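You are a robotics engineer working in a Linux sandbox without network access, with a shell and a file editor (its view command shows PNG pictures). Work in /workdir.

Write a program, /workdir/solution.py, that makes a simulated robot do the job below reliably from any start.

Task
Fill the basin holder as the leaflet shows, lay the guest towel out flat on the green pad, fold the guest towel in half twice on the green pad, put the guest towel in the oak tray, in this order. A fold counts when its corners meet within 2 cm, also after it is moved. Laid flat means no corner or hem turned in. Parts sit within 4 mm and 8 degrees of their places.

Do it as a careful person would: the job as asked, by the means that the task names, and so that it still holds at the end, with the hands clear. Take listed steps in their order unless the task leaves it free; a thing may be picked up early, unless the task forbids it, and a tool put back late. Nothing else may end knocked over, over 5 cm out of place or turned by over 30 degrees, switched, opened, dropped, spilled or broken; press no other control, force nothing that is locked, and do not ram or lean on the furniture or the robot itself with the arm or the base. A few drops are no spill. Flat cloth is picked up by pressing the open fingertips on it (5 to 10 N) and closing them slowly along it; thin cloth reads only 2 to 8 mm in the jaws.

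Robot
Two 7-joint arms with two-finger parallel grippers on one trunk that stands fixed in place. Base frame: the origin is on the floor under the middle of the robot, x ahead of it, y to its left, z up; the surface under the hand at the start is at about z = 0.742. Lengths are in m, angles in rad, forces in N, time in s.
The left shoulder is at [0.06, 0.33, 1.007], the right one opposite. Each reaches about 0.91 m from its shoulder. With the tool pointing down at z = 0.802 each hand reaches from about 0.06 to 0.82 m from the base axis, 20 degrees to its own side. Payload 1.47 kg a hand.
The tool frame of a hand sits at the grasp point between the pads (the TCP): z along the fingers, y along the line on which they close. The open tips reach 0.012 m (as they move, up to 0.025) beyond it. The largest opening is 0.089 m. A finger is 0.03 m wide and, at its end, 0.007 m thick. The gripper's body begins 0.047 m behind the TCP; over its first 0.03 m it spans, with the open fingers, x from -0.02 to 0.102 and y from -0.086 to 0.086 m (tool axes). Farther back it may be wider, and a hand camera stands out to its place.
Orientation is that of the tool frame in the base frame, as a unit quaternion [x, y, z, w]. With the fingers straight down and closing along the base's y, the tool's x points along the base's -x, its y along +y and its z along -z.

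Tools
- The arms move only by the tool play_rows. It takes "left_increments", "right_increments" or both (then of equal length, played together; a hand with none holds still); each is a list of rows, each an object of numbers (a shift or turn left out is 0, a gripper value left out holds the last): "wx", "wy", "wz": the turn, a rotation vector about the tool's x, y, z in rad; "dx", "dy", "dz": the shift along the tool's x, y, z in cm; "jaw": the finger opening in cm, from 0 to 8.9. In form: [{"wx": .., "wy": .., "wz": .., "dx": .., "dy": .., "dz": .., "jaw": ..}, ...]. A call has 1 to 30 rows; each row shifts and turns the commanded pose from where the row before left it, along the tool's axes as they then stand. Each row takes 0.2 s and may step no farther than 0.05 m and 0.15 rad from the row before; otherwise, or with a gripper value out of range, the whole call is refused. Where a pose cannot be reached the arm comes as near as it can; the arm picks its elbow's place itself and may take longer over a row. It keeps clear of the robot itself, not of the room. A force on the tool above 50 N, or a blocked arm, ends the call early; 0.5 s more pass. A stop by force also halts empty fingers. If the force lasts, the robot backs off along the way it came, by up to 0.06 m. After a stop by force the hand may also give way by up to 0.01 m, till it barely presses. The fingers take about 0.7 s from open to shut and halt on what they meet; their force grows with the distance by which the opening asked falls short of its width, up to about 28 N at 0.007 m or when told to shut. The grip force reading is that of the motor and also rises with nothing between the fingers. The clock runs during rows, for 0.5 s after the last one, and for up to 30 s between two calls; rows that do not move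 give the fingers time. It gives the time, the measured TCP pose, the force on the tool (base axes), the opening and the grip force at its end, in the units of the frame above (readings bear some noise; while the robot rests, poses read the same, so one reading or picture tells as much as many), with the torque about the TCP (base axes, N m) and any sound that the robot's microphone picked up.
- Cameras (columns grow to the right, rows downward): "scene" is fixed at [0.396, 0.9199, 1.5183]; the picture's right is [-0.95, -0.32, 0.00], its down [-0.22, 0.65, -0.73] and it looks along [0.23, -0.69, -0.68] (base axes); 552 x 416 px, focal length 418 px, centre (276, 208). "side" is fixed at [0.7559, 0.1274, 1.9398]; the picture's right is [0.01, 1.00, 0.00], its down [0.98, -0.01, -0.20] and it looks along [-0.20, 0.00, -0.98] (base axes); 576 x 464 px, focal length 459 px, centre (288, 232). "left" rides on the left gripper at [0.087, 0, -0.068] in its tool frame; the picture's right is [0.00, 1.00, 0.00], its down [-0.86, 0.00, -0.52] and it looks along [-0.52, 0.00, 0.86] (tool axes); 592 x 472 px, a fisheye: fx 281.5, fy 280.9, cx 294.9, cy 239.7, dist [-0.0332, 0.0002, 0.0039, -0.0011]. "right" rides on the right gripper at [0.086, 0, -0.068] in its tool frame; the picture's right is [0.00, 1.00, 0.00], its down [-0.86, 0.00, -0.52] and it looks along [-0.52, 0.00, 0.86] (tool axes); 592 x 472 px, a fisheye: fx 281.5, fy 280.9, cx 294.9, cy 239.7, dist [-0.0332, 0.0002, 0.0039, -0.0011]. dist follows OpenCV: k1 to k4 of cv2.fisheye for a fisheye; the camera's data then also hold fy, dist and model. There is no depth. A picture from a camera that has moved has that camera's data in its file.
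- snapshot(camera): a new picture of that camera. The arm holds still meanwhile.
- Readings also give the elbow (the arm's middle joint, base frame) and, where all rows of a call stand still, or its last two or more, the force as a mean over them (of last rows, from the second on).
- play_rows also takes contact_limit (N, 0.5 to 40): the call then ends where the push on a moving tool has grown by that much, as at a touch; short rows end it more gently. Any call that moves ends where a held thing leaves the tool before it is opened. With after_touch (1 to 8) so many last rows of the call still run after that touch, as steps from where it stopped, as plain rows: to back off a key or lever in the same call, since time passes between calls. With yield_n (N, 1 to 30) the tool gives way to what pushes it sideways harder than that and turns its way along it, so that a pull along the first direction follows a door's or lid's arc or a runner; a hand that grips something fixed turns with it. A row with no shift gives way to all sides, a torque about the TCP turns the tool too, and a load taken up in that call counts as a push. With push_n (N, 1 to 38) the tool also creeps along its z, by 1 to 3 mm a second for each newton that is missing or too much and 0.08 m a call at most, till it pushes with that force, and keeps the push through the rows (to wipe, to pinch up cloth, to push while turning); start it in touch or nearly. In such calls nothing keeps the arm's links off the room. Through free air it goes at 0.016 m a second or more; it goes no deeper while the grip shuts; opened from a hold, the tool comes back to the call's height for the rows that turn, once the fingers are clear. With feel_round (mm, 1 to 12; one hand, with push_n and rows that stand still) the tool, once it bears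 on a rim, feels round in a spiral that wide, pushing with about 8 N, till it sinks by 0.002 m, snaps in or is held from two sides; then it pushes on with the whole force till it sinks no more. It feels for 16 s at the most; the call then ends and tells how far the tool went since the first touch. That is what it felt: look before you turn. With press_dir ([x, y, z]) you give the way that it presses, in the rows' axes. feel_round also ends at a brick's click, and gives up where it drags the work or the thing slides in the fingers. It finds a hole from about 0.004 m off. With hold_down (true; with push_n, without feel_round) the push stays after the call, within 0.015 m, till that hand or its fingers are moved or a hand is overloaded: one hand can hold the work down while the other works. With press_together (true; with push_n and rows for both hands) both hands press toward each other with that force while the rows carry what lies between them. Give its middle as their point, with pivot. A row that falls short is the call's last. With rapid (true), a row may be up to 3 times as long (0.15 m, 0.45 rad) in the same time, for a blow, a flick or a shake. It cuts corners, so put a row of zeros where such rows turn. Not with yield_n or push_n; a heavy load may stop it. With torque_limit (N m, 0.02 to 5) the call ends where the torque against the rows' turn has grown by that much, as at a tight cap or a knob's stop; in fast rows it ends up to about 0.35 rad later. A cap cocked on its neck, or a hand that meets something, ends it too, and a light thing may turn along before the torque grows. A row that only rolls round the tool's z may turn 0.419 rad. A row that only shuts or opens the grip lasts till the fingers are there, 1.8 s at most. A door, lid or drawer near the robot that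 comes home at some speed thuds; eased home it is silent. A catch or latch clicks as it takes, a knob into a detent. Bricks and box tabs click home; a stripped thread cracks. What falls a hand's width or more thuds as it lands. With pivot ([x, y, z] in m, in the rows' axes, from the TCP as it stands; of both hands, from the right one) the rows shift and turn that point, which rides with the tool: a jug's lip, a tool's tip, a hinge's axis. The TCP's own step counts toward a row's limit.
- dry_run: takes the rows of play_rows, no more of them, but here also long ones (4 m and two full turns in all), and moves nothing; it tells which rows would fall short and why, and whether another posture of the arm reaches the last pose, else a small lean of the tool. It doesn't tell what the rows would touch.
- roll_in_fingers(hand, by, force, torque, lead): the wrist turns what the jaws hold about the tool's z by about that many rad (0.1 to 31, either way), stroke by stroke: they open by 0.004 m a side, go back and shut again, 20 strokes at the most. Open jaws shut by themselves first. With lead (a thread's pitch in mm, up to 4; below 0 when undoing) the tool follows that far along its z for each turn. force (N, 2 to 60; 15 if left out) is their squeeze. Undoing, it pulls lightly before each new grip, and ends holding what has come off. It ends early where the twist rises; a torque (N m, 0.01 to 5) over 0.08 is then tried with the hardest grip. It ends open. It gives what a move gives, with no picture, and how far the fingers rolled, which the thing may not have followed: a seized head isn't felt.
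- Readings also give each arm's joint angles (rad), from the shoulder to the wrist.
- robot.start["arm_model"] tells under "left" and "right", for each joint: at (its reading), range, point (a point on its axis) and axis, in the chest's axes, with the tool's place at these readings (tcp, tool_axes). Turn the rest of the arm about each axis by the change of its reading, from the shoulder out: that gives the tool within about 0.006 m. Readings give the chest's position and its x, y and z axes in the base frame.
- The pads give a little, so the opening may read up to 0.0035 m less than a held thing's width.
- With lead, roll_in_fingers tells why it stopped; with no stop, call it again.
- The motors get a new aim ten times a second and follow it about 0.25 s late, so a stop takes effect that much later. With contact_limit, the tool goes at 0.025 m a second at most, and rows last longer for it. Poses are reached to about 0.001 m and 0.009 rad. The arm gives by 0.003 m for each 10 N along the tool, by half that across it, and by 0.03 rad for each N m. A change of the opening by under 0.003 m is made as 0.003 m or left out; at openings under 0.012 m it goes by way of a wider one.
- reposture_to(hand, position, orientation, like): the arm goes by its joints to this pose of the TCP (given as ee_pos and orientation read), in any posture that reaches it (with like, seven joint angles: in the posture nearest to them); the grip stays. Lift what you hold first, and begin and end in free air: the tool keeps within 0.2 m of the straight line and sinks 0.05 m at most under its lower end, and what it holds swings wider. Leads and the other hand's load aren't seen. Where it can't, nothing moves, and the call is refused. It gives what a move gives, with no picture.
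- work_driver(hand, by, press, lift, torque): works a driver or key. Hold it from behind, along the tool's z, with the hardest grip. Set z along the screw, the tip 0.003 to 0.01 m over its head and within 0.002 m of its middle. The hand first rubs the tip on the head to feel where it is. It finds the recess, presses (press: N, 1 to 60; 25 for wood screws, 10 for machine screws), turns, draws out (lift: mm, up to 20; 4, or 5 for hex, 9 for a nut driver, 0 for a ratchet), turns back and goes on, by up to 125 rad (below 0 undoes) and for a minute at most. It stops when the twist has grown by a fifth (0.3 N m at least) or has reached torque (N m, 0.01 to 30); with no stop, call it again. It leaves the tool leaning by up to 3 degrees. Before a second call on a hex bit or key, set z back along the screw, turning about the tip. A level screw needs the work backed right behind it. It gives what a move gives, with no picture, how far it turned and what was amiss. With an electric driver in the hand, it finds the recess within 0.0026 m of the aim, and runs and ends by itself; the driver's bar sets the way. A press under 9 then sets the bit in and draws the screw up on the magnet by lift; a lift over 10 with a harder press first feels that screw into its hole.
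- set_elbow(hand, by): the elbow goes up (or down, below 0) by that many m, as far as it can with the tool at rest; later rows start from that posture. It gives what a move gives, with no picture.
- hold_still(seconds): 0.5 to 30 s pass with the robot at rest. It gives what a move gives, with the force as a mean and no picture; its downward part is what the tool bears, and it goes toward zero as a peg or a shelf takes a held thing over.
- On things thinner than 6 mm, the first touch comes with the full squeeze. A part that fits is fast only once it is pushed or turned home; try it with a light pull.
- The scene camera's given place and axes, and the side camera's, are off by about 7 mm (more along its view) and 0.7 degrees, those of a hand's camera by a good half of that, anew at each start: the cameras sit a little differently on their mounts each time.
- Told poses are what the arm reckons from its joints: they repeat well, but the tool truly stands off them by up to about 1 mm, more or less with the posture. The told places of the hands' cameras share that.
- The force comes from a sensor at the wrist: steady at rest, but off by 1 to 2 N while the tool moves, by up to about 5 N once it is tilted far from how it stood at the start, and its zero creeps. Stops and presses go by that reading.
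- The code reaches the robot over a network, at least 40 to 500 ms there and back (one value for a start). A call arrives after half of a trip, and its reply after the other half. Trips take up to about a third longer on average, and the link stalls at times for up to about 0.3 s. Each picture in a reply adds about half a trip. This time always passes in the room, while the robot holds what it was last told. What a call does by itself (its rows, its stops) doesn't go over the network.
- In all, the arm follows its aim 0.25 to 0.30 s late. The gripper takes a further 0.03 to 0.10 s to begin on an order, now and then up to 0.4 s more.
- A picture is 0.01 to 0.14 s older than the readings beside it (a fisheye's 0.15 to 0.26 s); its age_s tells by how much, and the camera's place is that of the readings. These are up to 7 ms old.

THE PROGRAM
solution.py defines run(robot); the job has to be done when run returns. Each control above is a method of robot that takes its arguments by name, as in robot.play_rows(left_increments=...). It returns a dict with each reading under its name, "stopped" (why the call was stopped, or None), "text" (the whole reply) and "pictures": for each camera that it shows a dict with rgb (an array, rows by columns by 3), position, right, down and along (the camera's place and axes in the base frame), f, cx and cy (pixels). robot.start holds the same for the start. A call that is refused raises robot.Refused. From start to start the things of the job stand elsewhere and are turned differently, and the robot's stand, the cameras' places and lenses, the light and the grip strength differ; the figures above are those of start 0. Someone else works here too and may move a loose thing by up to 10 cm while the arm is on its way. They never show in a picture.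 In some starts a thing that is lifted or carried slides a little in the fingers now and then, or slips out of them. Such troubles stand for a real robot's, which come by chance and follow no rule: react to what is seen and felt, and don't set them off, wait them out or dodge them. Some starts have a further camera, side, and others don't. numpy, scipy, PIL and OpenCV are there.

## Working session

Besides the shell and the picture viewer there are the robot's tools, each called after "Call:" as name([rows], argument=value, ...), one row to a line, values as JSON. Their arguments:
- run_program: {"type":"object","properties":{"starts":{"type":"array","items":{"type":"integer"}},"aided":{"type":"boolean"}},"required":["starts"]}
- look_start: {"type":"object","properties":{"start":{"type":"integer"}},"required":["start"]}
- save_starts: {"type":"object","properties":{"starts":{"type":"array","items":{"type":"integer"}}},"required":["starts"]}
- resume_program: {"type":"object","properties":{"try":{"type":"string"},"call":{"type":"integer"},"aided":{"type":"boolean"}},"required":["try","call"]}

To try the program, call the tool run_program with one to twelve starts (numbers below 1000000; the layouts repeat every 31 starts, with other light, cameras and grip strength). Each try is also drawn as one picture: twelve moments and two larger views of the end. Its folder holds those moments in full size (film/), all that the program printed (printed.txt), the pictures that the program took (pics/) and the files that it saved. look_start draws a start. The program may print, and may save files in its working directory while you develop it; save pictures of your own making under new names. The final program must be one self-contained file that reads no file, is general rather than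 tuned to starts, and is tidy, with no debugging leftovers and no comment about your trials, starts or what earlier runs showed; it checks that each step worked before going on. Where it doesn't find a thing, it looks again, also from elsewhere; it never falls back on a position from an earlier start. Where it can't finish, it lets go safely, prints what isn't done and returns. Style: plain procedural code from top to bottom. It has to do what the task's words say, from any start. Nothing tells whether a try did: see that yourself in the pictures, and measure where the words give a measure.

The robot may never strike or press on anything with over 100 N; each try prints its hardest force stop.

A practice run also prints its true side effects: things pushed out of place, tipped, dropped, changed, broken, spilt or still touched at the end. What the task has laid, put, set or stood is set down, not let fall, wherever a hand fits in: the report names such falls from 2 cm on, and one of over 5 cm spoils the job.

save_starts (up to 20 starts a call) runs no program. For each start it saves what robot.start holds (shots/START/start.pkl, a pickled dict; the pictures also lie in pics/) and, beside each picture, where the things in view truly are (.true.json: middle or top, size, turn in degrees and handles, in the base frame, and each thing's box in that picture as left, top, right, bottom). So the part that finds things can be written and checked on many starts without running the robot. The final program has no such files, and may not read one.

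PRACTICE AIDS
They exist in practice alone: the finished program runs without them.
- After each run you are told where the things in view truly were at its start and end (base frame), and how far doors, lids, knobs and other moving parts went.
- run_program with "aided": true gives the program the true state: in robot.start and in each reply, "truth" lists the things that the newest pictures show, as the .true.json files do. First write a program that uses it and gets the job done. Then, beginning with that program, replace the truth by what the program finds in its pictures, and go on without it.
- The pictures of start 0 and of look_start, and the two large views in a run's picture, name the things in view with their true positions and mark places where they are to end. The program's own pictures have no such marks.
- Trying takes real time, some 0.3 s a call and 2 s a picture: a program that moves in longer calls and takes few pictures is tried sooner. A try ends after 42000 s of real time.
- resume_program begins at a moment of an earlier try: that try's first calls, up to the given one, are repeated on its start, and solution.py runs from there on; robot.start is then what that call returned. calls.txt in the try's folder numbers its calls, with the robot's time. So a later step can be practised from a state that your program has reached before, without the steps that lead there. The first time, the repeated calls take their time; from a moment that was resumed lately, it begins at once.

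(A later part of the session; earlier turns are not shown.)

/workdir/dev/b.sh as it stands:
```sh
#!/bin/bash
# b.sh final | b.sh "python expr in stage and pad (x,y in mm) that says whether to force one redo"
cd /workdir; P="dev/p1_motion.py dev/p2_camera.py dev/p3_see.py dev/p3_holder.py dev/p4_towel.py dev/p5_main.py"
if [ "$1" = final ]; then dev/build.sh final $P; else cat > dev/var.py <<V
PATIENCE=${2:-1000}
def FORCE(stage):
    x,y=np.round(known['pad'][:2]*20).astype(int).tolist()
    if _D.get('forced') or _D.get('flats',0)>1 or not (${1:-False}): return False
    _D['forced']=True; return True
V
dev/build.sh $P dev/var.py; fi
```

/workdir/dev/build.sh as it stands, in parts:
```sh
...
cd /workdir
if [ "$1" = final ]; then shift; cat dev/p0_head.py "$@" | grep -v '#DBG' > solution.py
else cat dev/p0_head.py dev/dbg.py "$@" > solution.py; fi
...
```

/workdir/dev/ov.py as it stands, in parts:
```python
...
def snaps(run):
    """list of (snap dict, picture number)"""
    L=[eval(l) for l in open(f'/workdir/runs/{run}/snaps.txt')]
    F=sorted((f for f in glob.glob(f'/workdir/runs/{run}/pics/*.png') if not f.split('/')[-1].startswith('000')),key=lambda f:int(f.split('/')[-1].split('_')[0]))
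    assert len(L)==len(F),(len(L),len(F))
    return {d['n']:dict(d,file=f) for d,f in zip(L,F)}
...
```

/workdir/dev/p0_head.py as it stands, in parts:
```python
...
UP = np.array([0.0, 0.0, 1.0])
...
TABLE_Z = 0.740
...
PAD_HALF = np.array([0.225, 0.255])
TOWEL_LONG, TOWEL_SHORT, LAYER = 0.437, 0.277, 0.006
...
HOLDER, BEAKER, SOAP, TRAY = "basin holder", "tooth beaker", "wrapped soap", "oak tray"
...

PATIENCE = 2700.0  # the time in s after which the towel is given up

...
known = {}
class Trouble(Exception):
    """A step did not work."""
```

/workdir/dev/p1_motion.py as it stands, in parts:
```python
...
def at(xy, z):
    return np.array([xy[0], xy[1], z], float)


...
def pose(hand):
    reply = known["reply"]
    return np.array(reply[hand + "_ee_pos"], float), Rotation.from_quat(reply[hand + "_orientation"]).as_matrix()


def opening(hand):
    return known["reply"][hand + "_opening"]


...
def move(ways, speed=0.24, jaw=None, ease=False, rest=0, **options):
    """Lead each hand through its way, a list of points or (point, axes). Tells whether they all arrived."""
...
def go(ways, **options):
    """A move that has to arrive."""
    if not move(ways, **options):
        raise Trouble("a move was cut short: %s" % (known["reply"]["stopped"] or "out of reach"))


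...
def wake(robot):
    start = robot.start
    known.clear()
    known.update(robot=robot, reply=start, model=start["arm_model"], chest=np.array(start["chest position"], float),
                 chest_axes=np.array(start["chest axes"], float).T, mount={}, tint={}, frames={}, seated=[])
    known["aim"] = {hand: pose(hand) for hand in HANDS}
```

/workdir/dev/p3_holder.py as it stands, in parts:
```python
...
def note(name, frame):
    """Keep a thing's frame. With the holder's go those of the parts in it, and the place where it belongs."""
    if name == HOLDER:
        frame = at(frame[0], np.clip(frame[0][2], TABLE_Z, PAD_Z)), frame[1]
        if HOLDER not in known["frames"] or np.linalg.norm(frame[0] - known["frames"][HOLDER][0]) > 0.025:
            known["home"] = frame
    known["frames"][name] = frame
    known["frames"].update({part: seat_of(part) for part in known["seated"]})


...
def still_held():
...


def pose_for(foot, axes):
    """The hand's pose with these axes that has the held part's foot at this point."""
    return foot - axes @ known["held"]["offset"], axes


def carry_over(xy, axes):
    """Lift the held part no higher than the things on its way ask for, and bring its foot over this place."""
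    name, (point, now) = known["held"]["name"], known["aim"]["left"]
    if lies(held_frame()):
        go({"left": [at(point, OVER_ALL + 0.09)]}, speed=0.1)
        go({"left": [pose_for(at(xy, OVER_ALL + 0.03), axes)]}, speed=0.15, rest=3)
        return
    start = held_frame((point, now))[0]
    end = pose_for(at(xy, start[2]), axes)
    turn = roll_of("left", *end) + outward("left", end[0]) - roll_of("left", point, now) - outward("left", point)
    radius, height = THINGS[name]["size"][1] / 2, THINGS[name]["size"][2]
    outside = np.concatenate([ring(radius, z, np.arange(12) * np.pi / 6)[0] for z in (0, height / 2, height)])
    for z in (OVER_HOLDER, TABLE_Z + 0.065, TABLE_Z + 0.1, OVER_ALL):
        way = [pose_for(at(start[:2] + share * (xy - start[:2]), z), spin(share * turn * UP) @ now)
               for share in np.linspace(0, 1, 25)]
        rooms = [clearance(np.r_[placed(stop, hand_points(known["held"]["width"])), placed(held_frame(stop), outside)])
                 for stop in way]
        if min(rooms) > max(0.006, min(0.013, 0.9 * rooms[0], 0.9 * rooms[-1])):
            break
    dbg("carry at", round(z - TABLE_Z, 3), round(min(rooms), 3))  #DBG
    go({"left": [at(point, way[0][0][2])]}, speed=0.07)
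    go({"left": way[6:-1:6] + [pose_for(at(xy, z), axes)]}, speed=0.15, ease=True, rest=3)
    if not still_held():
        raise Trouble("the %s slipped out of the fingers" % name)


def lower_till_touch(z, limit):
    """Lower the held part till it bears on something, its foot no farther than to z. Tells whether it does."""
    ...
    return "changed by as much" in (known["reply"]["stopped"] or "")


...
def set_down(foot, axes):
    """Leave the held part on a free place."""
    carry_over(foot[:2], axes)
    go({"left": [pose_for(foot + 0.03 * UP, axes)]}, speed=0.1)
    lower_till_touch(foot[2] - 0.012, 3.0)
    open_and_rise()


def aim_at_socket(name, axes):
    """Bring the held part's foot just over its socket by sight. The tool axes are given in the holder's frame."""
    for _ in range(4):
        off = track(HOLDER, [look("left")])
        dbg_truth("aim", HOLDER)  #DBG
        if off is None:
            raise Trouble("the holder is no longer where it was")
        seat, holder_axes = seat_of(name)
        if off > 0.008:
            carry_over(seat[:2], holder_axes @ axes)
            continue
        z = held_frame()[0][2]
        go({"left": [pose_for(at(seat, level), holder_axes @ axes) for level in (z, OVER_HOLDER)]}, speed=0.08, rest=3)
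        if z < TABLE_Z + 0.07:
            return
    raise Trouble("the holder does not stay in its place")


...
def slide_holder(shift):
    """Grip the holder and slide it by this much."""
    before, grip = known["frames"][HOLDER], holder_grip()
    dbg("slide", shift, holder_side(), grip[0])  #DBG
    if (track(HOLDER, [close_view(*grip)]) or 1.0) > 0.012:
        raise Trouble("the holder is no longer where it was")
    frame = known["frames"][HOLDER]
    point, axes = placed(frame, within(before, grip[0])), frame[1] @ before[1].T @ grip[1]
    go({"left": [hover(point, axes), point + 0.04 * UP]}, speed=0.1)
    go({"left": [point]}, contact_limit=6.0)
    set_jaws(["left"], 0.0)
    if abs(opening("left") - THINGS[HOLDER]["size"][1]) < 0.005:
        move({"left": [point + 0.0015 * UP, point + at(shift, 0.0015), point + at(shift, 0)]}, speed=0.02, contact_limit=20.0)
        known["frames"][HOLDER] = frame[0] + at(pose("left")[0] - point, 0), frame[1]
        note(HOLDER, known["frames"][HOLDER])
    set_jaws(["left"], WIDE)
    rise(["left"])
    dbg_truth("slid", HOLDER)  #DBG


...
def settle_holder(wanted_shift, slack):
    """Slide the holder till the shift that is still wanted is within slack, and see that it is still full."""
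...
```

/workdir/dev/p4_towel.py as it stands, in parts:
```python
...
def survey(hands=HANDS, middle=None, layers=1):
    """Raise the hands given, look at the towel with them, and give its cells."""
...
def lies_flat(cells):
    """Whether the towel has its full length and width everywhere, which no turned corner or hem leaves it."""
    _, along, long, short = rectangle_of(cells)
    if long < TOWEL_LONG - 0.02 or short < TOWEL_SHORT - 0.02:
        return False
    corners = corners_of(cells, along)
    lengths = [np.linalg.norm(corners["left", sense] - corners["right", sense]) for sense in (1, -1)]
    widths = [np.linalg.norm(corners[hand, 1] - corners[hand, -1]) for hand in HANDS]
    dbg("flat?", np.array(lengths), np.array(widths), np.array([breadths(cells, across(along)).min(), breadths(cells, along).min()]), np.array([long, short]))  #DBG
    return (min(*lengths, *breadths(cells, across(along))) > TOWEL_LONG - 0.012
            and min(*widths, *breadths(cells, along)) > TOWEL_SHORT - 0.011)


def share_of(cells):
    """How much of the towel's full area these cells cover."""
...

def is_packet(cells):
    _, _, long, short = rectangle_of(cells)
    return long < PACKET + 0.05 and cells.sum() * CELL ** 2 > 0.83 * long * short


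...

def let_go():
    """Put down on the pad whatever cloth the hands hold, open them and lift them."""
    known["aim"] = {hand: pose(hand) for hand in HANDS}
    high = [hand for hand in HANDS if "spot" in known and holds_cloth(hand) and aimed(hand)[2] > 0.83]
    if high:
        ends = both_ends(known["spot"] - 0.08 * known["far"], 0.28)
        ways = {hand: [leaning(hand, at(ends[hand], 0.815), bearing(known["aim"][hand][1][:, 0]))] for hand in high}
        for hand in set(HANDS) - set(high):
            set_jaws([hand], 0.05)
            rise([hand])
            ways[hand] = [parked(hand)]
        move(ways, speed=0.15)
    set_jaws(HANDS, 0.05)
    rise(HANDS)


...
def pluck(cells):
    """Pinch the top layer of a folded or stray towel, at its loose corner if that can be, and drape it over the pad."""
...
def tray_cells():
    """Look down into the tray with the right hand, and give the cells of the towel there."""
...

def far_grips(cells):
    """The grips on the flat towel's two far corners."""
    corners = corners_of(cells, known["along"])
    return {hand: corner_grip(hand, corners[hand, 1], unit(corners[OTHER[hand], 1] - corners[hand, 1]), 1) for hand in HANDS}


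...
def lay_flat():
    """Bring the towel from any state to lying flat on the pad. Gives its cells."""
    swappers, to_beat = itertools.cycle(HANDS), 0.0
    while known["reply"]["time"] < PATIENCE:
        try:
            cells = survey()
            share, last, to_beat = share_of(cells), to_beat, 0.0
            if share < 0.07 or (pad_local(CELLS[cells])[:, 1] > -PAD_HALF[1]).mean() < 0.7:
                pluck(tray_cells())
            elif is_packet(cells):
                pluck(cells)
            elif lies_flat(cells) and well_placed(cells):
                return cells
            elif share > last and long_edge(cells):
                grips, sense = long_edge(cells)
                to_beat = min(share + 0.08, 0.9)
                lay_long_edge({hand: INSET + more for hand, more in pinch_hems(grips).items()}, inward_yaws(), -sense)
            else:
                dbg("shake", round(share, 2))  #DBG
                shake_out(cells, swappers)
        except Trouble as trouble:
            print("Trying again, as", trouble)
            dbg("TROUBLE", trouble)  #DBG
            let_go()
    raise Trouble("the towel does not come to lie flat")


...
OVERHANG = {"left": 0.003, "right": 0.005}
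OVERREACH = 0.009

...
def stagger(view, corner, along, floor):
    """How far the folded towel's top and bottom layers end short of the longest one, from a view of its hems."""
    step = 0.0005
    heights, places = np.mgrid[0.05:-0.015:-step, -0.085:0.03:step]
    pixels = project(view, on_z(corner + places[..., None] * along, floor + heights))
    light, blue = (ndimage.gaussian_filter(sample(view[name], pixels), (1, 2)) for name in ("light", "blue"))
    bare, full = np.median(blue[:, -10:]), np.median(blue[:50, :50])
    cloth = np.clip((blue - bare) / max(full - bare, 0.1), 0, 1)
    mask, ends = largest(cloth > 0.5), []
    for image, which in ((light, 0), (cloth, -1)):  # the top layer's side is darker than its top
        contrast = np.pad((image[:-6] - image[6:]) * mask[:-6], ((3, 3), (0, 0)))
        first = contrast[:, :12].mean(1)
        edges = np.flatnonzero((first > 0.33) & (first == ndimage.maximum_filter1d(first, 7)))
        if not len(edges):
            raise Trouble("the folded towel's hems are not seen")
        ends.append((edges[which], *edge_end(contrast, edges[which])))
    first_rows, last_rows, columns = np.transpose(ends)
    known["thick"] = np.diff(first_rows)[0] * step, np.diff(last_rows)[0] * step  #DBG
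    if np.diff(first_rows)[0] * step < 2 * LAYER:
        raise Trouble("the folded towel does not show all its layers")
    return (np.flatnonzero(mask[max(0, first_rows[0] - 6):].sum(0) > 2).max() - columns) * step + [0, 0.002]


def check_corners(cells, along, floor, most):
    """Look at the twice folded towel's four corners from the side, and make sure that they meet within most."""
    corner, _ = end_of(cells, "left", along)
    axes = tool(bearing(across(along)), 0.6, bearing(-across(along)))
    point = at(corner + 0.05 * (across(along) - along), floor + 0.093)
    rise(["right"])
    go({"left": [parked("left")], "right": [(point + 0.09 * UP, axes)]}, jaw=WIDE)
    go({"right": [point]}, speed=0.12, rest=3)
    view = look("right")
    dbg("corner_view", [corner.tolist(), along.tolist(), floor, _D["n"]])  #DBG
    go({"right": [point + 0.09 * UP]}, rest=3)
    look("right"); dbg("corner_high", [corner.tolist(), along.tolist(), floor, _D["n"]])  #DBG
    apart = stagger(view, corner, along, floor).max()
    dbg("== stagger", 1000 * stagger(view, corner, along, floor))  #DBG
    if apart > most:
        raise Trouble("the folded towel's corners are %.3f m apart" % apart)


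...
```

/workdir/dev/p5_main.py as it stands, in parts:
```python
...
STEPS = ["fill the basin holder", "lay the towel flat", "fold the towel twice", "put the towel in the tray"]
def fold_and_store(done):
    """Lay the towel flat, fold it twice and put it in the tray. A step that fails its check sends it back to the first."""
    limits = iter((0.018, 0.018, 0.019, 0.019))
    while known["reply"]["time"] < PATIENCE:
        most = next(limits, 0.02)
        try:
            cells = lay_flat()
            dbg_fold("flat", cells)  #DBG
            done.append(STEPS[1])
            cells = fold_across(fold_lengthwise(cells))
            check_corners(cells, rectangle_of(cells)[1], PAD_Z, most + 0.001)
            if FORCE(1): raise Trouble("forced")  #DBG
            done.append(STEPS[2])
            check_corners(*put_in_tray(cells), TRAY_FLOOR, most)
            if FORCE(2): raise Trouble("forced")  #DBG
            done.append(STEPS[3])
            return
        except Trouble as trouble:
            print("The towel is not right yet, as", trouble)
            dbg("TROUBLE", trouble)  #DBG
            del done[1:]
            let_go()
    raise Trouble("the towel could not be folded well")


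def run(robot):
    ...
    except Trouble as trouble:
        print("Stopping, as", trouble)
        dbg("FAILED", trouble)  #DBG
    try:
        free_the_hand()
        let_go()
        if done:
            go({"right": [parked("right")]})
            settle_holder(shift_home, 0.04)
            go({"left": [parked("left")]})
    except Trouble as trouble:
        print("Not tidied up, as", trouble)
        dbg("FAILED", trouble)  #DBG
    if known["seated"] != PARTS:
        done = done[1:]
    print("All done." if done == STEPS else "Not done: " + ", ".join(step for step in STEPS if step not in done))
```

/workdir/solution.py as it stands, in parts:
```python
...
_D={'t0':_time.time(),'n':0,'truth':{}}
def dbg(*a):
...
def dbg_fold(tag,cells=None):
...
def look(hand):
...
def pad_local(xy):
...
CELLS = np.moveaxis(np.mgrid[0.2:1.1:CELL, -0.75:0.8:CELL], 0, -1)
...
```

```bash
cd /workdir; python3 - <<'E'
import glob,numpy as np,os
for d in sorted(glob.glob('runs/01[578]_start*')+glob.glob('runs/02[45]_start*')):
    if not os.path.exists(d+'/snaps.txt'): continue
    last={};ev=[]
    prevheld=None
    for l in open(d+'/snaps.txt'):
        s=eval(l)
        for t in s['truth']:
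            n=t['name']
            if 'centre' not in t or 'towel' in n and 'guest' in n: continue
            c=np.array(t['centre'])
            if n in last and np.linalg.norm(c[:2]-last[n][:2])>.02 and abs(c[2]-last[n][2])<.004 and n not in s['seated'] and s['held'].get('name')!=n: ev.append((s['n'],n.split()[0],round(float(np.linalg.norm(c[:2]-last[n][:2])),3)))
            last[n]=c
    if ev: print(d[5:],ev)
E
```

```text
017_start13 [(59, 'basin', 0.076), (89, 'basin', 0.033)]
017_start26 [(76, 'basin', 0.055)]
017_start43 [(158, 'basin', 0.042)]
017_start55 [(227, 'wrapped', 0.068)]
017_start9 [(199, 'basin', 0.04)]
018_start18 [(68, 'mouthwash', 0.42), (126, 'wrapped', 0.358)]
018_start20 [(43, 'tooth', 0.06), (138, 'basin', 0.039)]
018_start23 [(121, 'basin', 0.04)]
018_start25 [(108, 'wrapped', 0.27)]
018_start26 [(116, 'wrapped', 0.252)]
018_start55 [(108, 'wrapped', 0.073), (142, 'basin', 0.044)]
024_start32 [(103, 'wrapped', 0.022), (768, 'oak', 0.038), (818, 'oak', 0.028)]
024_start36 [(127, 'basin', 0.042), (533, 'oak', 0.061), (595, 'oak', 0.033)]
024_start40 [(128, 'basin', 0.039)]
024_start44 [(298, 'oak', 0.021)]
024_start51 [(119, 'basin', 0.042)]
024_start54 [(130, 'basin', 0.05)]
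024_start57 [(110, 'wrapped', 0.378)]
024_start61 [(154, 'basin', 0.042)]
024_start74 [(143, 'basin', 0.036)]
024_start86 [(192, 'basin', 0.044)]
025_start38 [(132, 'basin', 0.06), (419, 'basin', 0.062)]
025_start43 [(126, 'basin', 0.066), (361, 'basin', 0.065)]
025_start55 [(107, 'wrapped', 0.249), (148, 'basin', 0.063), (372, 'basin', 0.06)]
025_start63 [(44, 'tooth', 0.068)]
025_start67 [(163, 'basin', 0.09), (369, 'basin', 0.096)]
025_start71 [(138, 'basin', 0.085), (273, 'basin', 0.089)]
025_start75 [(118, 'wrapped', 0.233)]
025_start82 [(35, 'tooth', 0.051), (128, 'basin', 0.037)]
025_start85 [(136, 'basin', 0.084), (336, 'basin', 0.088)]
025_start88 [(109, 'wrapped', 0.377)]
025_start92 [(180, 'basin', 0.086), (316, 'basin', 0.086)]
```

```bash
cd /workdir/dev; cp p4_towel.py old4_p4_towel.txt; cp p3_holder.py old4_p3_holder.txt; python3 - <<'E'
def sub(s,a,b):
    assert s.count(a)==1,(s.count(a),a)
    return s.replace(a,b)
s=open('p4_towel.py').read()
s=sub(s,"OVERREACH = 0.009","OVERREACH = 0.005")
s=sub(s,"> TOWEL_LONG - 0.012\n","> TOWEL_LONG - 0.009\n")
s=sub(s,"> TOWEL_SHORT - 0.011)","> TOWEL_SHORT - 0.006)")
s=sub(s,'''        raise Trouble("the folded towel does not show all its layers")
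''','''        raise Trouble("the folded towel does not show all its layers")
    if np.diff(last_rows)[0] * step > 5.4 * LAYER:
        raise Trouble("a turned corner props the folded towel open")
''')
s=sub(s,'''    go({"right": [point + 0.09 * UP]}, rest=3)
    look("right"); dbg("corner_high", [corner.tolist(), along.tolist(), floor, _D["n"]])  #DBG
''','''    go({"right": [point + 0.09 * UP]})
''')
s=sub(s,'''def is_packet(cells):
''','''def on_pad(cells):
    return share_of(cells) > 0.07 and (pad_local(CELLS[cells])[:, 1] > -PAD_HALF[1]).mean() > 0.7


def is_packet(cells):
''')
s=sub(s,'''def far_grips(cells):''','''def find_towel():
    """The towel's cells, sought on the pad and in the tray, and then from other places; or None."""
    for shift in ((0, 0), (-0.08, 0.12), (0.05, -0.12)):
        cells = survey(middle=known["spot"] + shift)
        cells = cells if on_pad(cells) else tray_cells()
        if share_of(cells) > 0.07:
            return cells
    return None


def far_grips(cells):''')
s=sub(s,'''            cells = survey()
            share, last, to_beat = share_of(cells), to_beat, 0.0
            if share < 0.07 or (pad_local(CELLS[cells])[:, 1] > -PAD_HALF[1]).mean() < 0.7:
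                pluck(tray_cells())
            elif is_packet(cells):
                pluck(cells)
''','''            cells = find_towel()
            if cells is None:
                break
            share, last, to_beat = share_of(cells), to_beat, 0.0
            if not on_pad(cells) or is_packet(cells):
                pluck(cells)
''')
s=sub(s,'''    raise Trouble("the towel does not come to lie flat")''','''    raise Trouble("the towel was not found" if known["reply"]["time"] < PATIENCE else "the time for the towel has run out")''')
open('p4_towel.py','w').write(s)

s=open('p3_holder.py').read()
s=sub(s,'''def pose_for(foot, axes):''','''def check_grip():
    """Make sure that the part is still held as it was gripped. One that has slid down to its cap hangs lower."""
    held = known["held"]
    if not still_held():
        raise Trouble("the %s slipped out of the fingers" % held["name"])
    if opening("left") < held["width"] - 0.006:
        held.update(width=opening("left") + 0.001, offset=held["offset"] - 0.045 * pose("left")[1][2])
        raise Trouble("the %s slid down in the fingers" % held["name"])


def pose_for(foot, axes):''')
s=sub(s,'''    if not still_held():
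        raise Trouble("the %s slipped out of the fingers" % name)


def lower_till''','''    check_grip()


def lower_till''')
s=sub(s,"    lower_till_touch(foot[2] - 0.012, 3.0)","    lower_till_touch(foot[2] - 0.035, 3.0)")
s=sub(s,'''speed=0.08, rest=3)
        if z < TABLE_Z + 0.07:''','''speed=0.08, rest=3)
        check_grip()
        if z < TABLE_Z + 0.07:''')
s=sub(s,'''        if HOLDER not in known["frames"] or np.linalg.norm(frame[0] - known["frames"][HOLDER][0]) > 0.025:
            known["home"] = frame
''','''        moved = HOLDER not in known["frames"] or np.linalg.norm(frame[0] - known["frames"][HOLDER][0]) > 0.025
        if moved and not known["slid"]:
            known["home"] = frame
''')
s=sub(s,'''        move({"left": [point + 0.0015 * UP,''','''        known["slid"] = True
        move({"left": [point + 0.0015 * UP,''')
s=sub(s,'''        known["frames"][HOLDER] = frame[0] + at(pose("left")[0] - point, 0), frame[1]
        note(HOLDER, known["frames"][HOLDER])
''','''        note(HOLDER, (frame[0] + at(pose("left")[0] - point, 0), frame[1]))
''')
open('p3_holder.py','w').write(s)

s=open('p1_motion.py').read()
s=sub(s,"frames={}, seated=[])","frames={}, seated=[], slid=False)")
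open('p1_motion.py','w').write(s)
s=open('p0_head.py').read()
s=sub(s,"PATIENCE = 2700.0","PATIENCE = 2000.0")
open('p0_head.py','w').write(s)

s=open('p5_main.py').read()
s=sub(s,'''    limits = iter((0.018, 0.018, 0.019, 0.019))
    while known["reply"]["time"] < PATIENCE:
        most = next(limits, 0.02)
        try:
            cells = lay_flat()
            dbg_fold("flat", cells)  #DBG
            done.append(STEPS[1])
''','''    for most in itertools.chain((0.018, 0.018, 0.019, 0.019), itertools.repeat(0.02)):
        cells = lay_flat()
        dbg_fold("flat", cells)  #DBG
        done.append(STEPS[1])
        try:
''')
s=sub(s,'''            let_go()
    raise Trouble("the towel could not be folded well")
''','''            let_go()
''')
s=sub(s,"settle_holder(shift_home, 0.04)","settle_holder(shift_home, 0.035)")
open('p5_main.py','w').write(s)
E
python3 t_stag.py | grep -E "open|layers|seen$" ; cd ..; dev/b.sh final; python3 dev/lint.py; sed -n '/^# -* the job/,$p' solution.py; grep -n -i -E "dbg|truth|start [0-9]|run [0-9]|trial|practice" solution.py; awk 'length>135' solution.py | wc -l
```

```text
4/44:247 tray MAX 83 along 82 side [-16 -10 -18] dz 7 seen l its layers thick [5. 4.]
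4/61:467 tray MAX 212 along 168 side [-124 -128 -139] dz 12 seen l its layers thick [4. 6.]
5/85:292 pad  MAX 27 along 11 side [27  3  9] dz 27 seen d towel open thick [22. 35.]
1888 solution.py
unused []
# ---------------------------------------------------------------- the job

STEPS = ["fill the basin holder", "lay the towel flat", "fold the towel twice", "put the towel in the tray"]


def fold_and_store(done):
    """Lay the towel flat, fold it twice and put it in the tray. A step that fails its check sends it back to the first."""
    for most in itertools.chain((0.018, 0.018, 0.019, 0.019), itertools.repeat(0.02)):
        cells = lay_flat()
        done.append(STEPS[1])
        try:
            cells = fold_across(fold_lengthwise(cells))
            check_corners(cells, rectangle_of(cells)[1], PAD_Z, most + 0.001)
            done.append(STEPS[2])
            check_corners(*put_in_tray(cells), TRAY_FLOOR, most)
            done.append(STEPS[3])
            return
        except Trouble as trouble:
            print("The towel is not right yet, as", trouble)
            del done[1:]
            let_go()


def run(robot):
    done = []
    wake(robot)
    try:
        views = find_pad()
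        go({"right": [parked("right")]})
        views += side_views()
        calibrate(views)
        fill_holder([view for view in views if view["hand"] == "left"])
        settle_holder(shift_off_pad, 0.005)
        done.append(STEPS[0])
        go({"left": [parked("left")]})
        find_tray()
        choose_spot()
        fold_and_store(done)
    except Trouble as trouble:
        print("Stopping, as", trouble)
    try:
        free_the_hand()
        let_go()
        if done:
            go({"right": [parked("right")]})
            settle_holder(shift_home, 0.035)
            go({"left": [parked("left")]})
    except Trouble as trouble:
        print("Not tidied up, as", trouble)
    if known["seated"] != PARTS:
        done = done[1:]
    print("All done." if done == STEPS else "Not done: " + ", ".join(step for step in STEPS if step not in done))
3
```

```bash
cd /workdir; cp solution.py dev/final_v1.txt
```

```text
(no output)
```

Call:
run_program(starts=[316,321,324,332,337,338,310,312,314,320,325,327])

```text
start 316: the program ran to its end; ended at 528 s after 275 calls; force stops 0; side effects: none; picture: runs/026_start316/film.png
truly, at the start (base frame, m): basin holder middle [0.558, 0.221, 0.757], turned -41.0 degrees; toothbrush tube middle [0.802, 0.235, 0.79], turned -85.0 degrees; tooth beaker middle [0.379, 0.26, 0.783], turned 114.0 degrees; mouthwash bottle middle [0.653, 0.433, 0.782], turned -161.0 degrees; hand cream bottle middle [0.381, 0.414, 0.782], turned -19.0 degrees; wrapped soap middle [0.749, 0.311, 0.762], turned -42.0 degrees; guest towel middle [0.584, -0.06, 0.764], its own corners [[0.476, -0.083, 0.745], [0.576, -0.137, 0.746], [0.728, -0.145, 0.745], [0.489, -0.077, 0.795]], 26% lying open; green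 pad top [0.578, -0.05, 0.742], turned -90.0 degrees; towel tray top [0.538, -0.44, 0.746], turned -90.0 degrees; oak tray middle [0.538, -0.44, 0.754], turned -90.0 degrees; basin set leaflet middle [0.929, 0.471, 0.873], turned -91.0 degrees
truly, at the end (base frame, m): basin holder middle [0.56, 0.223, 0.757], turned -41.0 degrees; toothbrush tube middle [0.482, 0.29, 0.799], turned -77.0 degrees; tooth beaker middle [0.521, 0.257, 0.792], turned 127.0 degrees; mouthwash bottle middle [0.562, 0.221, 0.791], turned 138.0 degrees; hand cream bottle middle [0.598, 0.19, 0.792], turned -48.0 degrees; wrapped soap middle [0.633, 0.161, 0.773], turned 139.0 degrees; guest towel middle [0.536, -0.444, 0.758], its own corners [[0.643, -0.382, 0.749], [0.647, -0.388, 0.753], [0.647, -0.392, 0.759], [0.638, -0.387, 0.767]], 27% lying open; green pad top [0.578, -0.05, 0.742], turned -90.0 degrees; towel tray top [0.538, -0.44, 0.746], turned -90.0 degrees; oak tray middle [0.538, -0.44, 0.754], turned -90.0 degrees
Trying again, as a move was cut short: stopped in row 4 (left hand): the held thing left the tool; the commanded pose is now the measured one
All done.

start 321: the program ran to its end; ended at 495 s after 228 calls; force stops 0; side effects: none; picture: runs/026_start321/film.png
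truly, at the start (base frame, m): basin holder middle [0.504, 0.355, 0.755], turned -174.0 degrees; toothbrush tube middle [0.718, 0.491, 0.79], turned -90.0 degrees; tooth beaker middle [0.518, 0.509, 0.783], turned 89.0 degrees; mouthwash bottle middle [0.617, 0.542, 0.782], turned -160.0 degrees; hand cream bottle middle [0.449, 0.498, 0.782], turned 148.0 degrees; wrapped soap middle [0.672, 0.343, 0.762], turned 22.0 degrees; guest towel middle [0.594, 0.036, 0.765], its own corners [[0.483, 0.002, 0.745], [0.587, -0.043, 0.745], [0.739, -0.046, 0.745], [0.503, 0.016, 0.791]], 25% lying open; green pad top [0.578, 0.05, 0.742], turned -90.0 degrees; towel tray top [0.538, -0.34, 0.746], turned -90.0 degrees
truly, at the end (base frame, m): basin holder middle [0.504, 0.354, 0.755], turned -175.0 degrees; toothbrush tube middle [0.605, 0.364, 0.798], turned 165.0 degrees; tooth beaker middle [0.555, 0.359, 0.791], turned 74.0 degrees; mouthwash bottle middle [0.502, 0.353, 0.789], turned -175.0 degrees; hand cream bottle middle [0.454, 0.348, 0.789], turned 119.0 degrees; wrapped soap middle [0.407, 0.344, 0.77], turned 6.0 degrees; guest towel middle [0.535, -0.35, 0.758], its own corners [[0.642, -0.288, 0.749], [0.642, -0.289, 0.755], [0.647, -0.293, 0.759], [0.632, -0.281, 0.768]], 27% lying open; green pad top [0.578, 0.05, 0.742], turned -90.0 degrees; towel tray top [0.538, -0.34, 0.746], turned -90.0 degrees; oak tray middle [0.538, -0.34, 0.754], turned -90.0 degrees
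All done.

start 324: the program ran to its end; ended at 429 s after 239 calls; force stops 0; side effects: none; picture: runs/026_start324/film.png
truly, at the start (base frame, m): basin holder middle [0.524, 0.283, 0.756], turned 17.0 degrees; toothbrush tube middle [0.598, 0.434, 0.79], turned -110.0 degrees; tooth beaker middle [0.443, 0.404, 0.783], turned -18.0 degrees; mouthwash bottle middle [0.72, 0.471, 0.782], turned 160.0 degrees; hand cream bottle middle [0.548, 0.451, 0.782], turned 150.0 degrees; wrapped soap middle [0.749, 0.351, 0.762], turned 179.0 degrees; guest towel middle [0.67, -0.004, 0.764], its own corners [[0.558, -0.017, 0.745], [0.662, -0.081, 0.746], [0.81, -0.112, 0.745], [0.582, -0.01, 0.805]], 26% lying open; green pad top [0.628, 0.0, 0.742], turned -90.0 degrees; towel tray top [0.588, -0.39, 0.746], turned -90.0 degrees; oak tray middle [0.588, -0.39, 0.754], turned -90.0 degrees
truly, at the end (base frame, m): basin holder middle [0.524, 0.308, 0.756], turned 18.0 degrees; toothbrush tube middle [0.427, 0.276, 0.8], turned -138.0 degrees; tooth beaker middle [0.475, 0.293, 0.792], turned -47.0 degrees; mouthwash bottle middle [0.527, 0.31, 0.791], turned 161.0 degrees; hand cream bottle middle [0.572, 0.325, 0.79], turned 135.0 degrees; wrapped soap middle [0.616, 0.339, 0.771], turned 18.0 degrees; guest towel middle [0.588, -0.394, 0.758], its own corners [[0.692, -0.331, 0.749], [0.697, -0.33, 0.754], [0.696, -0.337, 0.76], [0.688, -0.336, 0.768]], 27% lying open; green pad top [0.628, 0.0, 0.742], turned -90.0 degrees; towel tray top [0.588, -0.39, 0.746], turned -90.0 degrees; oak tray middle [0.588, -0.39, 0.754], turned -90.0 degrees
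All done.

start 332: the program ran to its end; ended at 497 s after 256 calls; force stops 0; side effects: none; picture: runs/026_start332/film.png
truly, at the start (base frame, m): basin holder middle [0.552, 0.235, 0.757], turned 152.0 degrees; toothbrush tube middle [0.662, 0.405, 0.79], turned -122.0 degrees; tooth beaker middle [0.372, 0.334, 0.783], turned -79.0 degrees; mouthwash bottle middle [0.593, 0.385, 0.782], turned -17.0 degrees; hand cream bottle middle [0.457, 0.381, 0.782], turned -58.0 degrees; wrapped soap middle [0.727, 0.334, 0.762], turned 58.0 degrees; guest towel middle [0.574, -0.093, 0.763], its own corners [[0.473, -0.144, 0.745], [0.562, -0.17, 0.753], [0.706, -0.191, 0.745], [0.498, -0.119, 0.805]], 27% lying open; green pad top [0.578, -0.05, 0.742], turned -90.0 degrees; towel tray top [0.538, -0.44, 0.746], turned -90.0 degrees; oak tray middle [0.538, -0.44, 0.754], turned -90.0 degrees
truly, at the end (base frame, m): basin holder middle [0.553, 0.236, 0.756], turned 148.0 degrees; toothbrush tube middle [0.64, 0.182, 0.8], turned -61.0 degrees; tooth beaker middle [0.597, 0.21, 0.792], turned -94.0 degrees; mouthwash bottle middle [0.551, 0.239, 0.791], turned 133.0 degrees; hand cream bottle middle [0.511, 0.263, 0.791], turned -74.0 degrees; wrapped soap middle [0.472, 0.287, 0.771], turned -32.0 degrees; guest towel middle [0.539, -0.446, 0.758], its own corners [[0.644, -0.383, 0.749], [0.648, -0.389, 0.753], [0.651, -0.389, 0.759], [0.638, -0.386, 0.766]], 26% lying open; green pad top [0.578, -0.05, 0.742], turned -90.0 degrees; towel tray top [0.538, -0.44, 0.746], turned -90.0 degrees; oak tray middle [0.538, -0.44, 0.754], turned -90.0 degrees
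All done.

start 337: the program ran to its end; ended at 500 s after 240 calls; force stops 0; side effects: none; picture: runs/026_start337/film.png
truly, at the start (base frame, m): basin holder middle [0.45, 0.271, 0.756], turned 0.0 degrees; toothbrush tube middle [0.527, 0.36, 0.79], turned -96.0 degrees; tooth beaker middle [0.477, 0.451, 0.783], turned 134.0 degrees; mouthwash bottle middle [0.7, 0.385, 0.782], turned 93.0 degrees; hand cream bottle middle [0.718, 0.333, 0.782], turned 154.0 degrees; wrapped soap middle [0.668, 0.459, 0.762], turned 20.0 degrees; guest towel middle [0.525, -0.055, 0.765], its own corners [[0.412, -0.088, 0.745], [0.521, -0.137, 0.746], [0.669, -0.14, 0.747], [0.432, -0.081, 0.779]], 26% lying open; green pad top [0.528, 0.0, 0.742], turned -90.0 degrees; towel tray top [0.488, -0.39, 0.746], turned -90.0 degrees
truly, at the end (base frame, m): basin holder middle [0.451, 0.293, 0.756], turned 10.0 degrees; toothbrush tube middle [0.35, 0.276, 0.8], turned -103.0 degrees; tooth beaker middle [0.4, 0.285, 0.792], turned 102.0 degrees; mouthwash bottle middle [0.453, 0.295, 0.791], turned 155.0 degrees; hand cream bottle middle [0.501, 0.302, 0.791], turned 138.0 degrees; wrapped soap middle [0.546, 0.311, 0.771], turned 10.0 degrees; guest towel middle [0.487, -0.394, 0.758], its own corners [[0.592, -0.331, 0.749], [0.593, -0.332, 0.754], [0.596, -0.334, 0.76], [0.586, -0.327, 0.765]], 27% lying open; green pad top [0.528, 0.0, 0.742], turned -90.0 degrees; towel tray top [0.488, -0.39, 0.746], turned -90.0 degrees; oak tray middle [0.488, -0.39, 0.754], turned -90.0 degrees
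All done.

start 338: the program ran to its end; ended at 571 s after 302 calls; force stops 0; side effects: none; picture: runs/026_start338/film.png
truly, at the start (base frame, m): basin holder middle [0.594, 0.263, 0.757], turned 3.0 degrees; toothbrush tube middle [0.765, 0.382, 0.79], turned -62.0 degrees; tooth beaker middle [0.597, 0.392, 0.783], turned 86.0 degrees; mouthwash bottle middle [0.691, 0.517, 0.782], turned 107.0 degrees; hand cream bottle middle [0.399, 0.45, 0.782], turned -131.0 degrees; wrapped soap middle [0.514, 0.435, 0.762], turned -77.0 degrees; guest towel middle [0.677, -0.045, 0.763], its own corners [[0.567, -0.005, 0.745], [0.629, -0.107, 0.745], [0.755, -0.2, 0.749], [0.58, -0.022, 0.78]], 27% lying open; green pad top [0.628, 0.0, 0.742], turned -90.0 degrees; towel tray top [0.588, -0.39, 0.746], turned -90.0 degrees; oak tray middle [0.588, -0.39, 0.754], turned -90.0 degrees
truly, at the end (base frame, m): basin holder middle [0.6, 0.282, 0.756], turned 5.0 degrees; toothbrush tube middle [0.498, 0.273, 0.8], turned -74.0 degrees; tooth beaker middle [0.549, 0.279, 0.792], turned 69.0 degrees; mouthwash bottle middle [0.603, 0.284, 0.791], turned 95.0 degrees; hand cream bottle middle [0.651, 0.288, 0.791], turned -162.0 degrees; wrapped soap middle [0.696, 0.292, 0.772], turned -175.0 degrees; guest towel middle [0.58, -0.396, 0.758], its own corners [[0.68, -0.33, 0.749], [0.684, -0.335, 0.754], [0.69, -0.337, 0.759], [0.682, -0.334, 0.765]], 26% lying open; green pad top [0.628, 0.0, 0.742], turned -90.0 degrees; towel tray top [0.588, -0.39, 0.746], turned -90.0 degrees; oak tray middle [0.588, -0.39, 0.754], turned -90.0 degrees
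Trying again, as the fingers missed the tooth beaker
Trying again, as a move was cut short: stopped in row 5 (left hand): the held thing left the tool; the commanded pose is now the measured one
Trying again, as a move was cut short: stopped in row 7 (left hand): the held thing left the tool; the commanded pose is now the measured one
Trying again, as a move was cut short: stopped in row 9 (left hand): the held thing left the tool; the commanded pose is now the measured one
All done.

start 310: the program ran to its end; ended at 870 s after 417 calls; force stops 0; side effects: none; picture: runs/026_start310/film.png
truly, at the start (base frame, m): basin holder middle [0.518, 0.32, 0.757], turned -7.0 degrees; toothbrush tube middle [0.695, 0.482, 0.79], turned -123.0 degrees; tooth beaker middle [0.389, 0.453, 0.783], turned 157.0 degrees; mouthwash bottle middle [0.704, 0.382, 0.782], turned -61.0 degrees; hand cream bottle middle [0.625, 0.578, 0.782], turned -63.0 degrees; wrapped soap middle [0.485, 0.554, 0.762], turned 132.0 degrees; guest towel middle [0.539, -0.01, 0.763], its own corners [[0.43, 0.007, 0.745], [0.505, -0.079, 0.746], [0.63, -0.158, 0.748], [0.448, 0.001, 0.804]], 26% lying open; green pad top [0.578, 0.05, 0.742], turned -90.0 degrees; towel tray top [0.538, -0.34, 0.746], turned -90.0 degrees; oak tray middle [0.538, -0.34, 0.754], turned -90.0 degrees
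truly, at the end (base frame, m): basin holder middle [0.518, 0.336, 0.756], turned -7.0 degrees; toothbrush tube middle [0.416, 0.348, 0.799], turned -135.0 degrees; tooth beaker middle [0.467, 0.342, 0.792], turned 141.0 degrees; mouthwash bottle middle [0.521, 0.337, 0.791], turned -57.0 degrees; hand cream bottle middle [0.569, 0.331, 0.791], turned 69.0 degrees; wrapped soap middle [0.614, 0.325, 0.772], turned 173.0 degrees; guest towel middle [0.531, -0.344, 0.757], its own corners [[0.635, -0.278, 0.749], [0.64, -0.282, 0.754], [0.644, -0.289, 0.759], [0.632, -0.289, 0.766]], 26% lying open; green pad top [0.578, 0.05, 0.742], turned -90.0 degrees; towel tray top [0.538, -0.34, 0.746], turned -90.0 degrees; oak tray middle [0.538, -0.34, 0.754], turned -90.0 degrees
Trying again, as the fingers missed the tooth beaker
Trying again, as a move was cut short: stopped in row 9 (left hand): the held thing left the tool; the commanded pose is now the measured one
Trying again, as a move was cut short: stopped in row 5 (left hand): the held thing left the tool; the commanded pose is now the measured one
Trying again, as the wrapped soap is not seen in its socket
Trying again, as the towel shows no side corner
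The towel is not right yet, as a pinch caught no cloth
All done.

start 312: the program ran to its end; ended at 443 s after 228 calls; force stops 0; side effects: none; picture: runs/026_start312/film.png
truly, at the start (base frame, m): basin holder middle [0.614, 0.261, 0.755], turned -1.0 degrees; toothbrush tube middle [0.815, 0.367, 0.79], turned -60.0 degrees; tooth beaker middle [0.547, 0.507, 0.783], turned -5.0 degrees; mouthwash bottle middle [0.77, 0.438, 0.782], turned -53.0 degrees; hand cream bottle middle [0.461, 0.385, 0.782], turned 97.0 degrees; wrapped soap middle [0.632, 0.404, 0.762], turned 103.0 degrees; guest towel middle [0.594, -0.033, 0.764], its own corners [[0.475, -0.03, 0.745], [0.566, -0.099, 0.745], [0.742, -0.119, 0.745], [0.503, -0.047, 0.793]], 26% lying open; green pad top [0.628, -0.05, 0.742], turned -90.0 degrees; towel tray top [0.588, -0.44, 0.746], turned -90.0 degrees; oak tray middle [0.588, -0.44, 0.754], turned -90.0 degrees
truly, at the end (base frame, m): basin holder middle [0.611, 0.261, 0.755], turned -2.0 degrees; toothbrush tube middle [0.509, 0.264, 0.798], turned -87.0 degrees; tooth beaker middle [0.56, 0.263, 0.791], turned -39.0 degrees; mouthwash bottle middle [0.614, 0.261, 0.789], turned -69.0 degrees; hand cream bottle middle [0.661, 0.259, 0.789], turned 66.0 degrees; wrapped soap middle [0.707, 0.258, 0.77], turned 179.0 degrees; guest towel middle [0.589, -0.445, 0.758], its own corners [[0.692, -0.38, 0.749], [0.692, -0.379, 0.755], [0.7, -0.387, 0.759], [0.687, -0.379, 0.765]], 26% lying open; green pad top [0.628, -0.05, 0.742], turned -90.0 degrees; towel tray top [0.588, -0.44, 0.746], turned -90.0 degrees; oak tray middle [0.588, -0.44, 0.754], turned -90.0 degrees
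All done.

start 314: the program ran to its end; ended at 488 s after 234 calls; force stops 0; side effects: none; picture: runs/026_start314/film.png
truly, at the start (base frame, m): basin holder middle [0.533, 0.323, 0.755], turned 171.0 degrees; toothbrush tube middle [0.772, 0.329, 0.79], turned -88.0 degrees; tooth beaker middle [0.662, 0.468, 0.783], turned -111.0 degrees; mouthwash bottle middle [0.807, 0.424, 0.782], turned 118.0 degrees; hand cream bottle middle [0.561, 0.508, 0.782], turned -33.0 degrees; wrapped soap middle [0.772, 0.502, 0.762], turned 149.0 degrees; guest towel middle [0.574, -0.012, 0.763], its own corners [[0.472, -0.062, 0.745], [0.561, -0.089, 0.753], [0.709, -0.092, 0.747], [0.496, -0.034, 0.802]], 26% lying open; green pad top [0.628, 0.0, 0.742], turned -90.0 degrees; towel tray top [0.588, -0.39, 0.746], turned -90.0 degrees
truly, at the end (base frame, m): basin holder middle [0.535, 0.32, 0.755], turned 169.0 degrees; toothbrush tube middle [0.637, 0.3, 0.798], turned 1.0 degrees; tooth beaker middle [0.587, 0.31, 0.791], turned -127.0 degrees; mouthwash bottle middle [0.533, 0.319, 0.789], turned 105.0 degrees; hand cream bottle middle [0.486, 0.328, 0.789], turned -48.0 degrees; wrapped soap middle [0.44, 0.338, 0.77], turned 169.0 degrees; guest towel middle [0.58, -0.403, 0.758], its own corners [[0.683, -0.343, 0.749], [0.685, -0.344, 0.755], [0.695, -0.35, 0.758], [0.684, -0.345, 0.766]], 26% lying open; green pad top [0.628, 0.0, 0.742], turned -90.0 degrees; towel tray top [0.588, -0.39, 0.746], turned -90.0 degrees; oak tray middle [0.588, -0.39, 0.754], turned -90.0 degrees
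All done.

start 320: the program ran to its end; ended at 430 s after 225 calls; force stops 0; side effects: none; picture: runs/026_start320/film.png
truly, at the start (base frame, m): basin holder middle [0.439, 0.308, 0.755], turned -3.0 degrees; toothbrush tube middle [0.507, 0.462, 0.79], turned -79.0 degrees; tooth beaker middle [0.827, 0.197, 0.783], turned 120.0 degrees; mouthwash bottle middle [0.449, 0.441, 0.782], turned 173.0 degrees; hand cream bottle middle [0.639, 0.365, 0.782], turned 60.0 degrees; wrapped soap middle [0.724, 0.322, 0.762], turned 157.0 degrees; guest towel middle [0.541, -0.029, 0.764], its own corners [[0.429, -0.046, 0.745], [0.526, -0.105, 0.746], [0.68, -0.124, 0.745], [0.447, -0.042, 0.789]], 25% lying open; green pad top [0.528, 0.0, 0.742], turned -90.0 degrees; towel tray top [0.488, -0.39, 0.746], turned -90.0 degrees; oak tray middle [0.488, -0.39, 0.754], turned -90.0 degrees
truly, at the end (base frame, m): basin holder middle [0.44, 0.308, 0.755], turned -3.0 degrees; toothbrush tube middle [0.338, 0.313, 0.798], turned -95.0 degrees; tooth beaker middle [0.389, 0.31, 0.791], turned -16.0 degrees; mouthwash bottle middle [0.443, 0.307, 0.789], turned 158.0 degrees; hand cream bottle middle [0.491, 0.304, 0.789], turned 59.0 degrees; wrapped soap middle [0.536, 0.301, 0.77], turned 177.0 degrees; guest towel middle [0.488, -0.388, 0.758], its own corners [[0.59, -0.321, 0.749], [0.598, -0.326, 0.754], [0.597, -0.332, 0.76], [0.588, -0.331, 0.766]], 26% lying open; green pad top [0.528, 0.0, 0.742], turned -90.0 degrees; towel tray top [0.488, -0.39, 0.746], turned -90.0 degrees; oak tray middle [0.488, -0.39, 0.754], turned -90.0 degrees
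All done.

start 325: the program ran to its end; ended at 419 s after 238 calls; force stops 0; side effects: none; picture: runs/026_start325/film.png
truly, at the start (base frame, m): basin holder middle [0.619, 0.394, 0.755], turned 2.0 degrees; toothbrush tube middle [0.692, 0.471, 0.79], turned -67.0 degrees; tooth beaker middle [0.581, 0.526, 0.783], turned 59.0 degrees; mouthwash bottle middle [0.8, 0.494, 0.782], turned 94.0 degrees; hand cream bottle middle [0.442, 0.442, 0.782], turned -25.0 degrees; wrapped soap middle [0.7, 0.574, 0.762], turned 36.0 degrees; guest towel middle [0.596, 0.002, 0.764], its own corners [[0.487, 0.037, 0.745], [0.571, -0.069, 0.745], [0.7, -0.134, 0.746], [0.5, 0.007, 0.781]], 26% lying open; green pad top [0.628, 0.05, 0.742], turned -90.0 degrees; towel tray top [0.588, -0.34, 0.746], turned -90.0 degrees
truly, at the end (base frame, m): basin holder middle [0.62, 0.394, 0.755], turned 2.0 degrees; toothbrush tube middle [0.518, 0.391, 0.798], turned -67.0 degrees; tooth beaker middle [0.569, 0.392, 0.791], turned 44.0 degrees; mouthwash bottle middle [0.623, 0.393, 0.789], turned 79.0 degrees; hand cream bottle middle [0.67, 0.395, 0.789], turned -56.0 degrees; wrapped soap middle [0.717, 0.396, 0.77], turned 2.0 degrees; guest towel middle [0.587, -0.349, 0.759], its own corners [[0.691, -0.29, 0.755], [0.691, -0.285, 0.749], [0.689, -0.29, 0.766], [0.699, -0.289, 0.76]], 26% lying open; green pad top [0.628, 0.05, 0.742], turned -90.0 degrees; towel tray top [0.588, -0.34, 0.746], turned -90.0 degrees; oak tray middle [0.588, -0.34, 0.754], turned -90.0 degrees
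All done.

start 327: the program ran to its end; ended at 477 s after 261 calls; force stops 0; side effects: none; picture: runs/026_start327/film.png
truly, at the start (base frame, m): basin holder middle [0.411, 0.461, 0.755], turned -82.0 degrees; toothbrush tube middle [0.638, 0.405, 0.79], turned -92.0 degrees; tooth beaker middle [0.519, 0.437, 0.783], turned 41.0 degrees; mouthwash bottle middle [0.66, 0.349, 0.782], turned -31.0 degrees; hand cream bottle middle [0.534, 0.531, 0.782], turned 59.0 degrees; wrapped soap middle [0.627, 0.48, 0.762], turned -8.0 degrees; guest towel middle [0.602, 0.038, 0.765], its own corners [[0.485, 0.043, 0.745], [0.574, -0.037, 0.746], [0.718, -0.089, 0.747], [0.511, 0.046, 0.799]], 27% lying open; towel tray top [0.538, -0.34, 0.746], turned -90.0 degrees
truly, at the end (base frame, m): basin holder middle [0.41, 0.462, 0.755], turned -82.0 degrees; toothbrush tube middle [0.398, 0.564, 0.798], turned -62.0 degrees; tooth beaker middle [0.404, 0.513, 0.791], turned -1.0 degrees; mouthwash bottle middle [0.411, 0.459, 0.789], turned -107.0 degrees; hand cream bottle middle [0.416, 0.413, 0.789], turned 105.0 degrees; wrapped soap middle [0.422, 0.367, 0.77], turned 98.0 degrees; guest towel middle [0.508, -0.351, 0.759], its own corners [[0.608, -0.293, 0.749], [0.612, -0.292, 0.754], [0.623, -0.295, 0.758], [0.612, -0.292, 0.767]], 26% lying open; green pad top [0.578, 0.05, 0.742], turned -90.0 degrees; towel tray top [0.538, -0.34, 0.746], turned -90.0 degrees; oak tray middle [0.538, -0.34, 0.754], turned -90.0 degrees
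Trying again, as a move was cut short: stopped in row 5 (left hand): the held thing left the tool; the commanded pose is now the measured one
Trying again, as a move was cut short: stopped in row 6 (left hand): the held thing left the tool; the commanded pose is now the measured one
All done.
```

```bash
cd /workdir; ls runs/026_start316 | head -20; ls runs/026_start316/film | head -30; head -c 600 runs/026_start316/calls.txt; echo; cat runs/026_start316/printed.txt; ls runs/026_start316/pics | tail -8
```

```text
calls.txt
film
film.png
pics
printed.txt
solution.py
00_0s.png
01_25s.png
02_51s.png
03_83s.png
04_107s.png
05_138s.png
06_171s.png
07_217s.png
08_272s.png
09_362s.png
10_450s.png
11_528s.png
1 3.3 s reposture_to
2 7.0 s reposture_to
3 8.8 s play_rows
4 9.1 s snapshot
5 9.4 s snapshot
6 12.7 s play_rows
7 12.9 s snapshot
8 13.3 s snapshot
9 15.2 s play_rows
10 18.7 s play_rows
11 18.9 s snapshot
12 21.4 s play_rows
13 21.6 s snapshot
14 24.7 s play_rows
15 25.0 s snapshot
16 34.8 s play_rows
17 35.0 s snapshot
18 36.5 s play_rows
19 37.8 s play_rows
20 40.1 s play_rows
21 41.5 s play_rows
22 43.2 s play_rows
23 44.4 s play_rows
24 46.1 s play_rows
25 48.5 s play_rows
26 48.7 s snapshot
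27 51.3 s play_rows
28 51.6 s snapshot
29 54.8 s play_rows
30 55.0 s snapshot
31 61.7 s reposture
Trying again, as a move was cut short: stopped in row 4 (left hand): the held thing left the tool; the commanded pose is now the measured one
All done.
306_left.json
306_left.png
314_left.json
314_left.png
316_left.json
316_left.png
318_left.json
318_left.png
```

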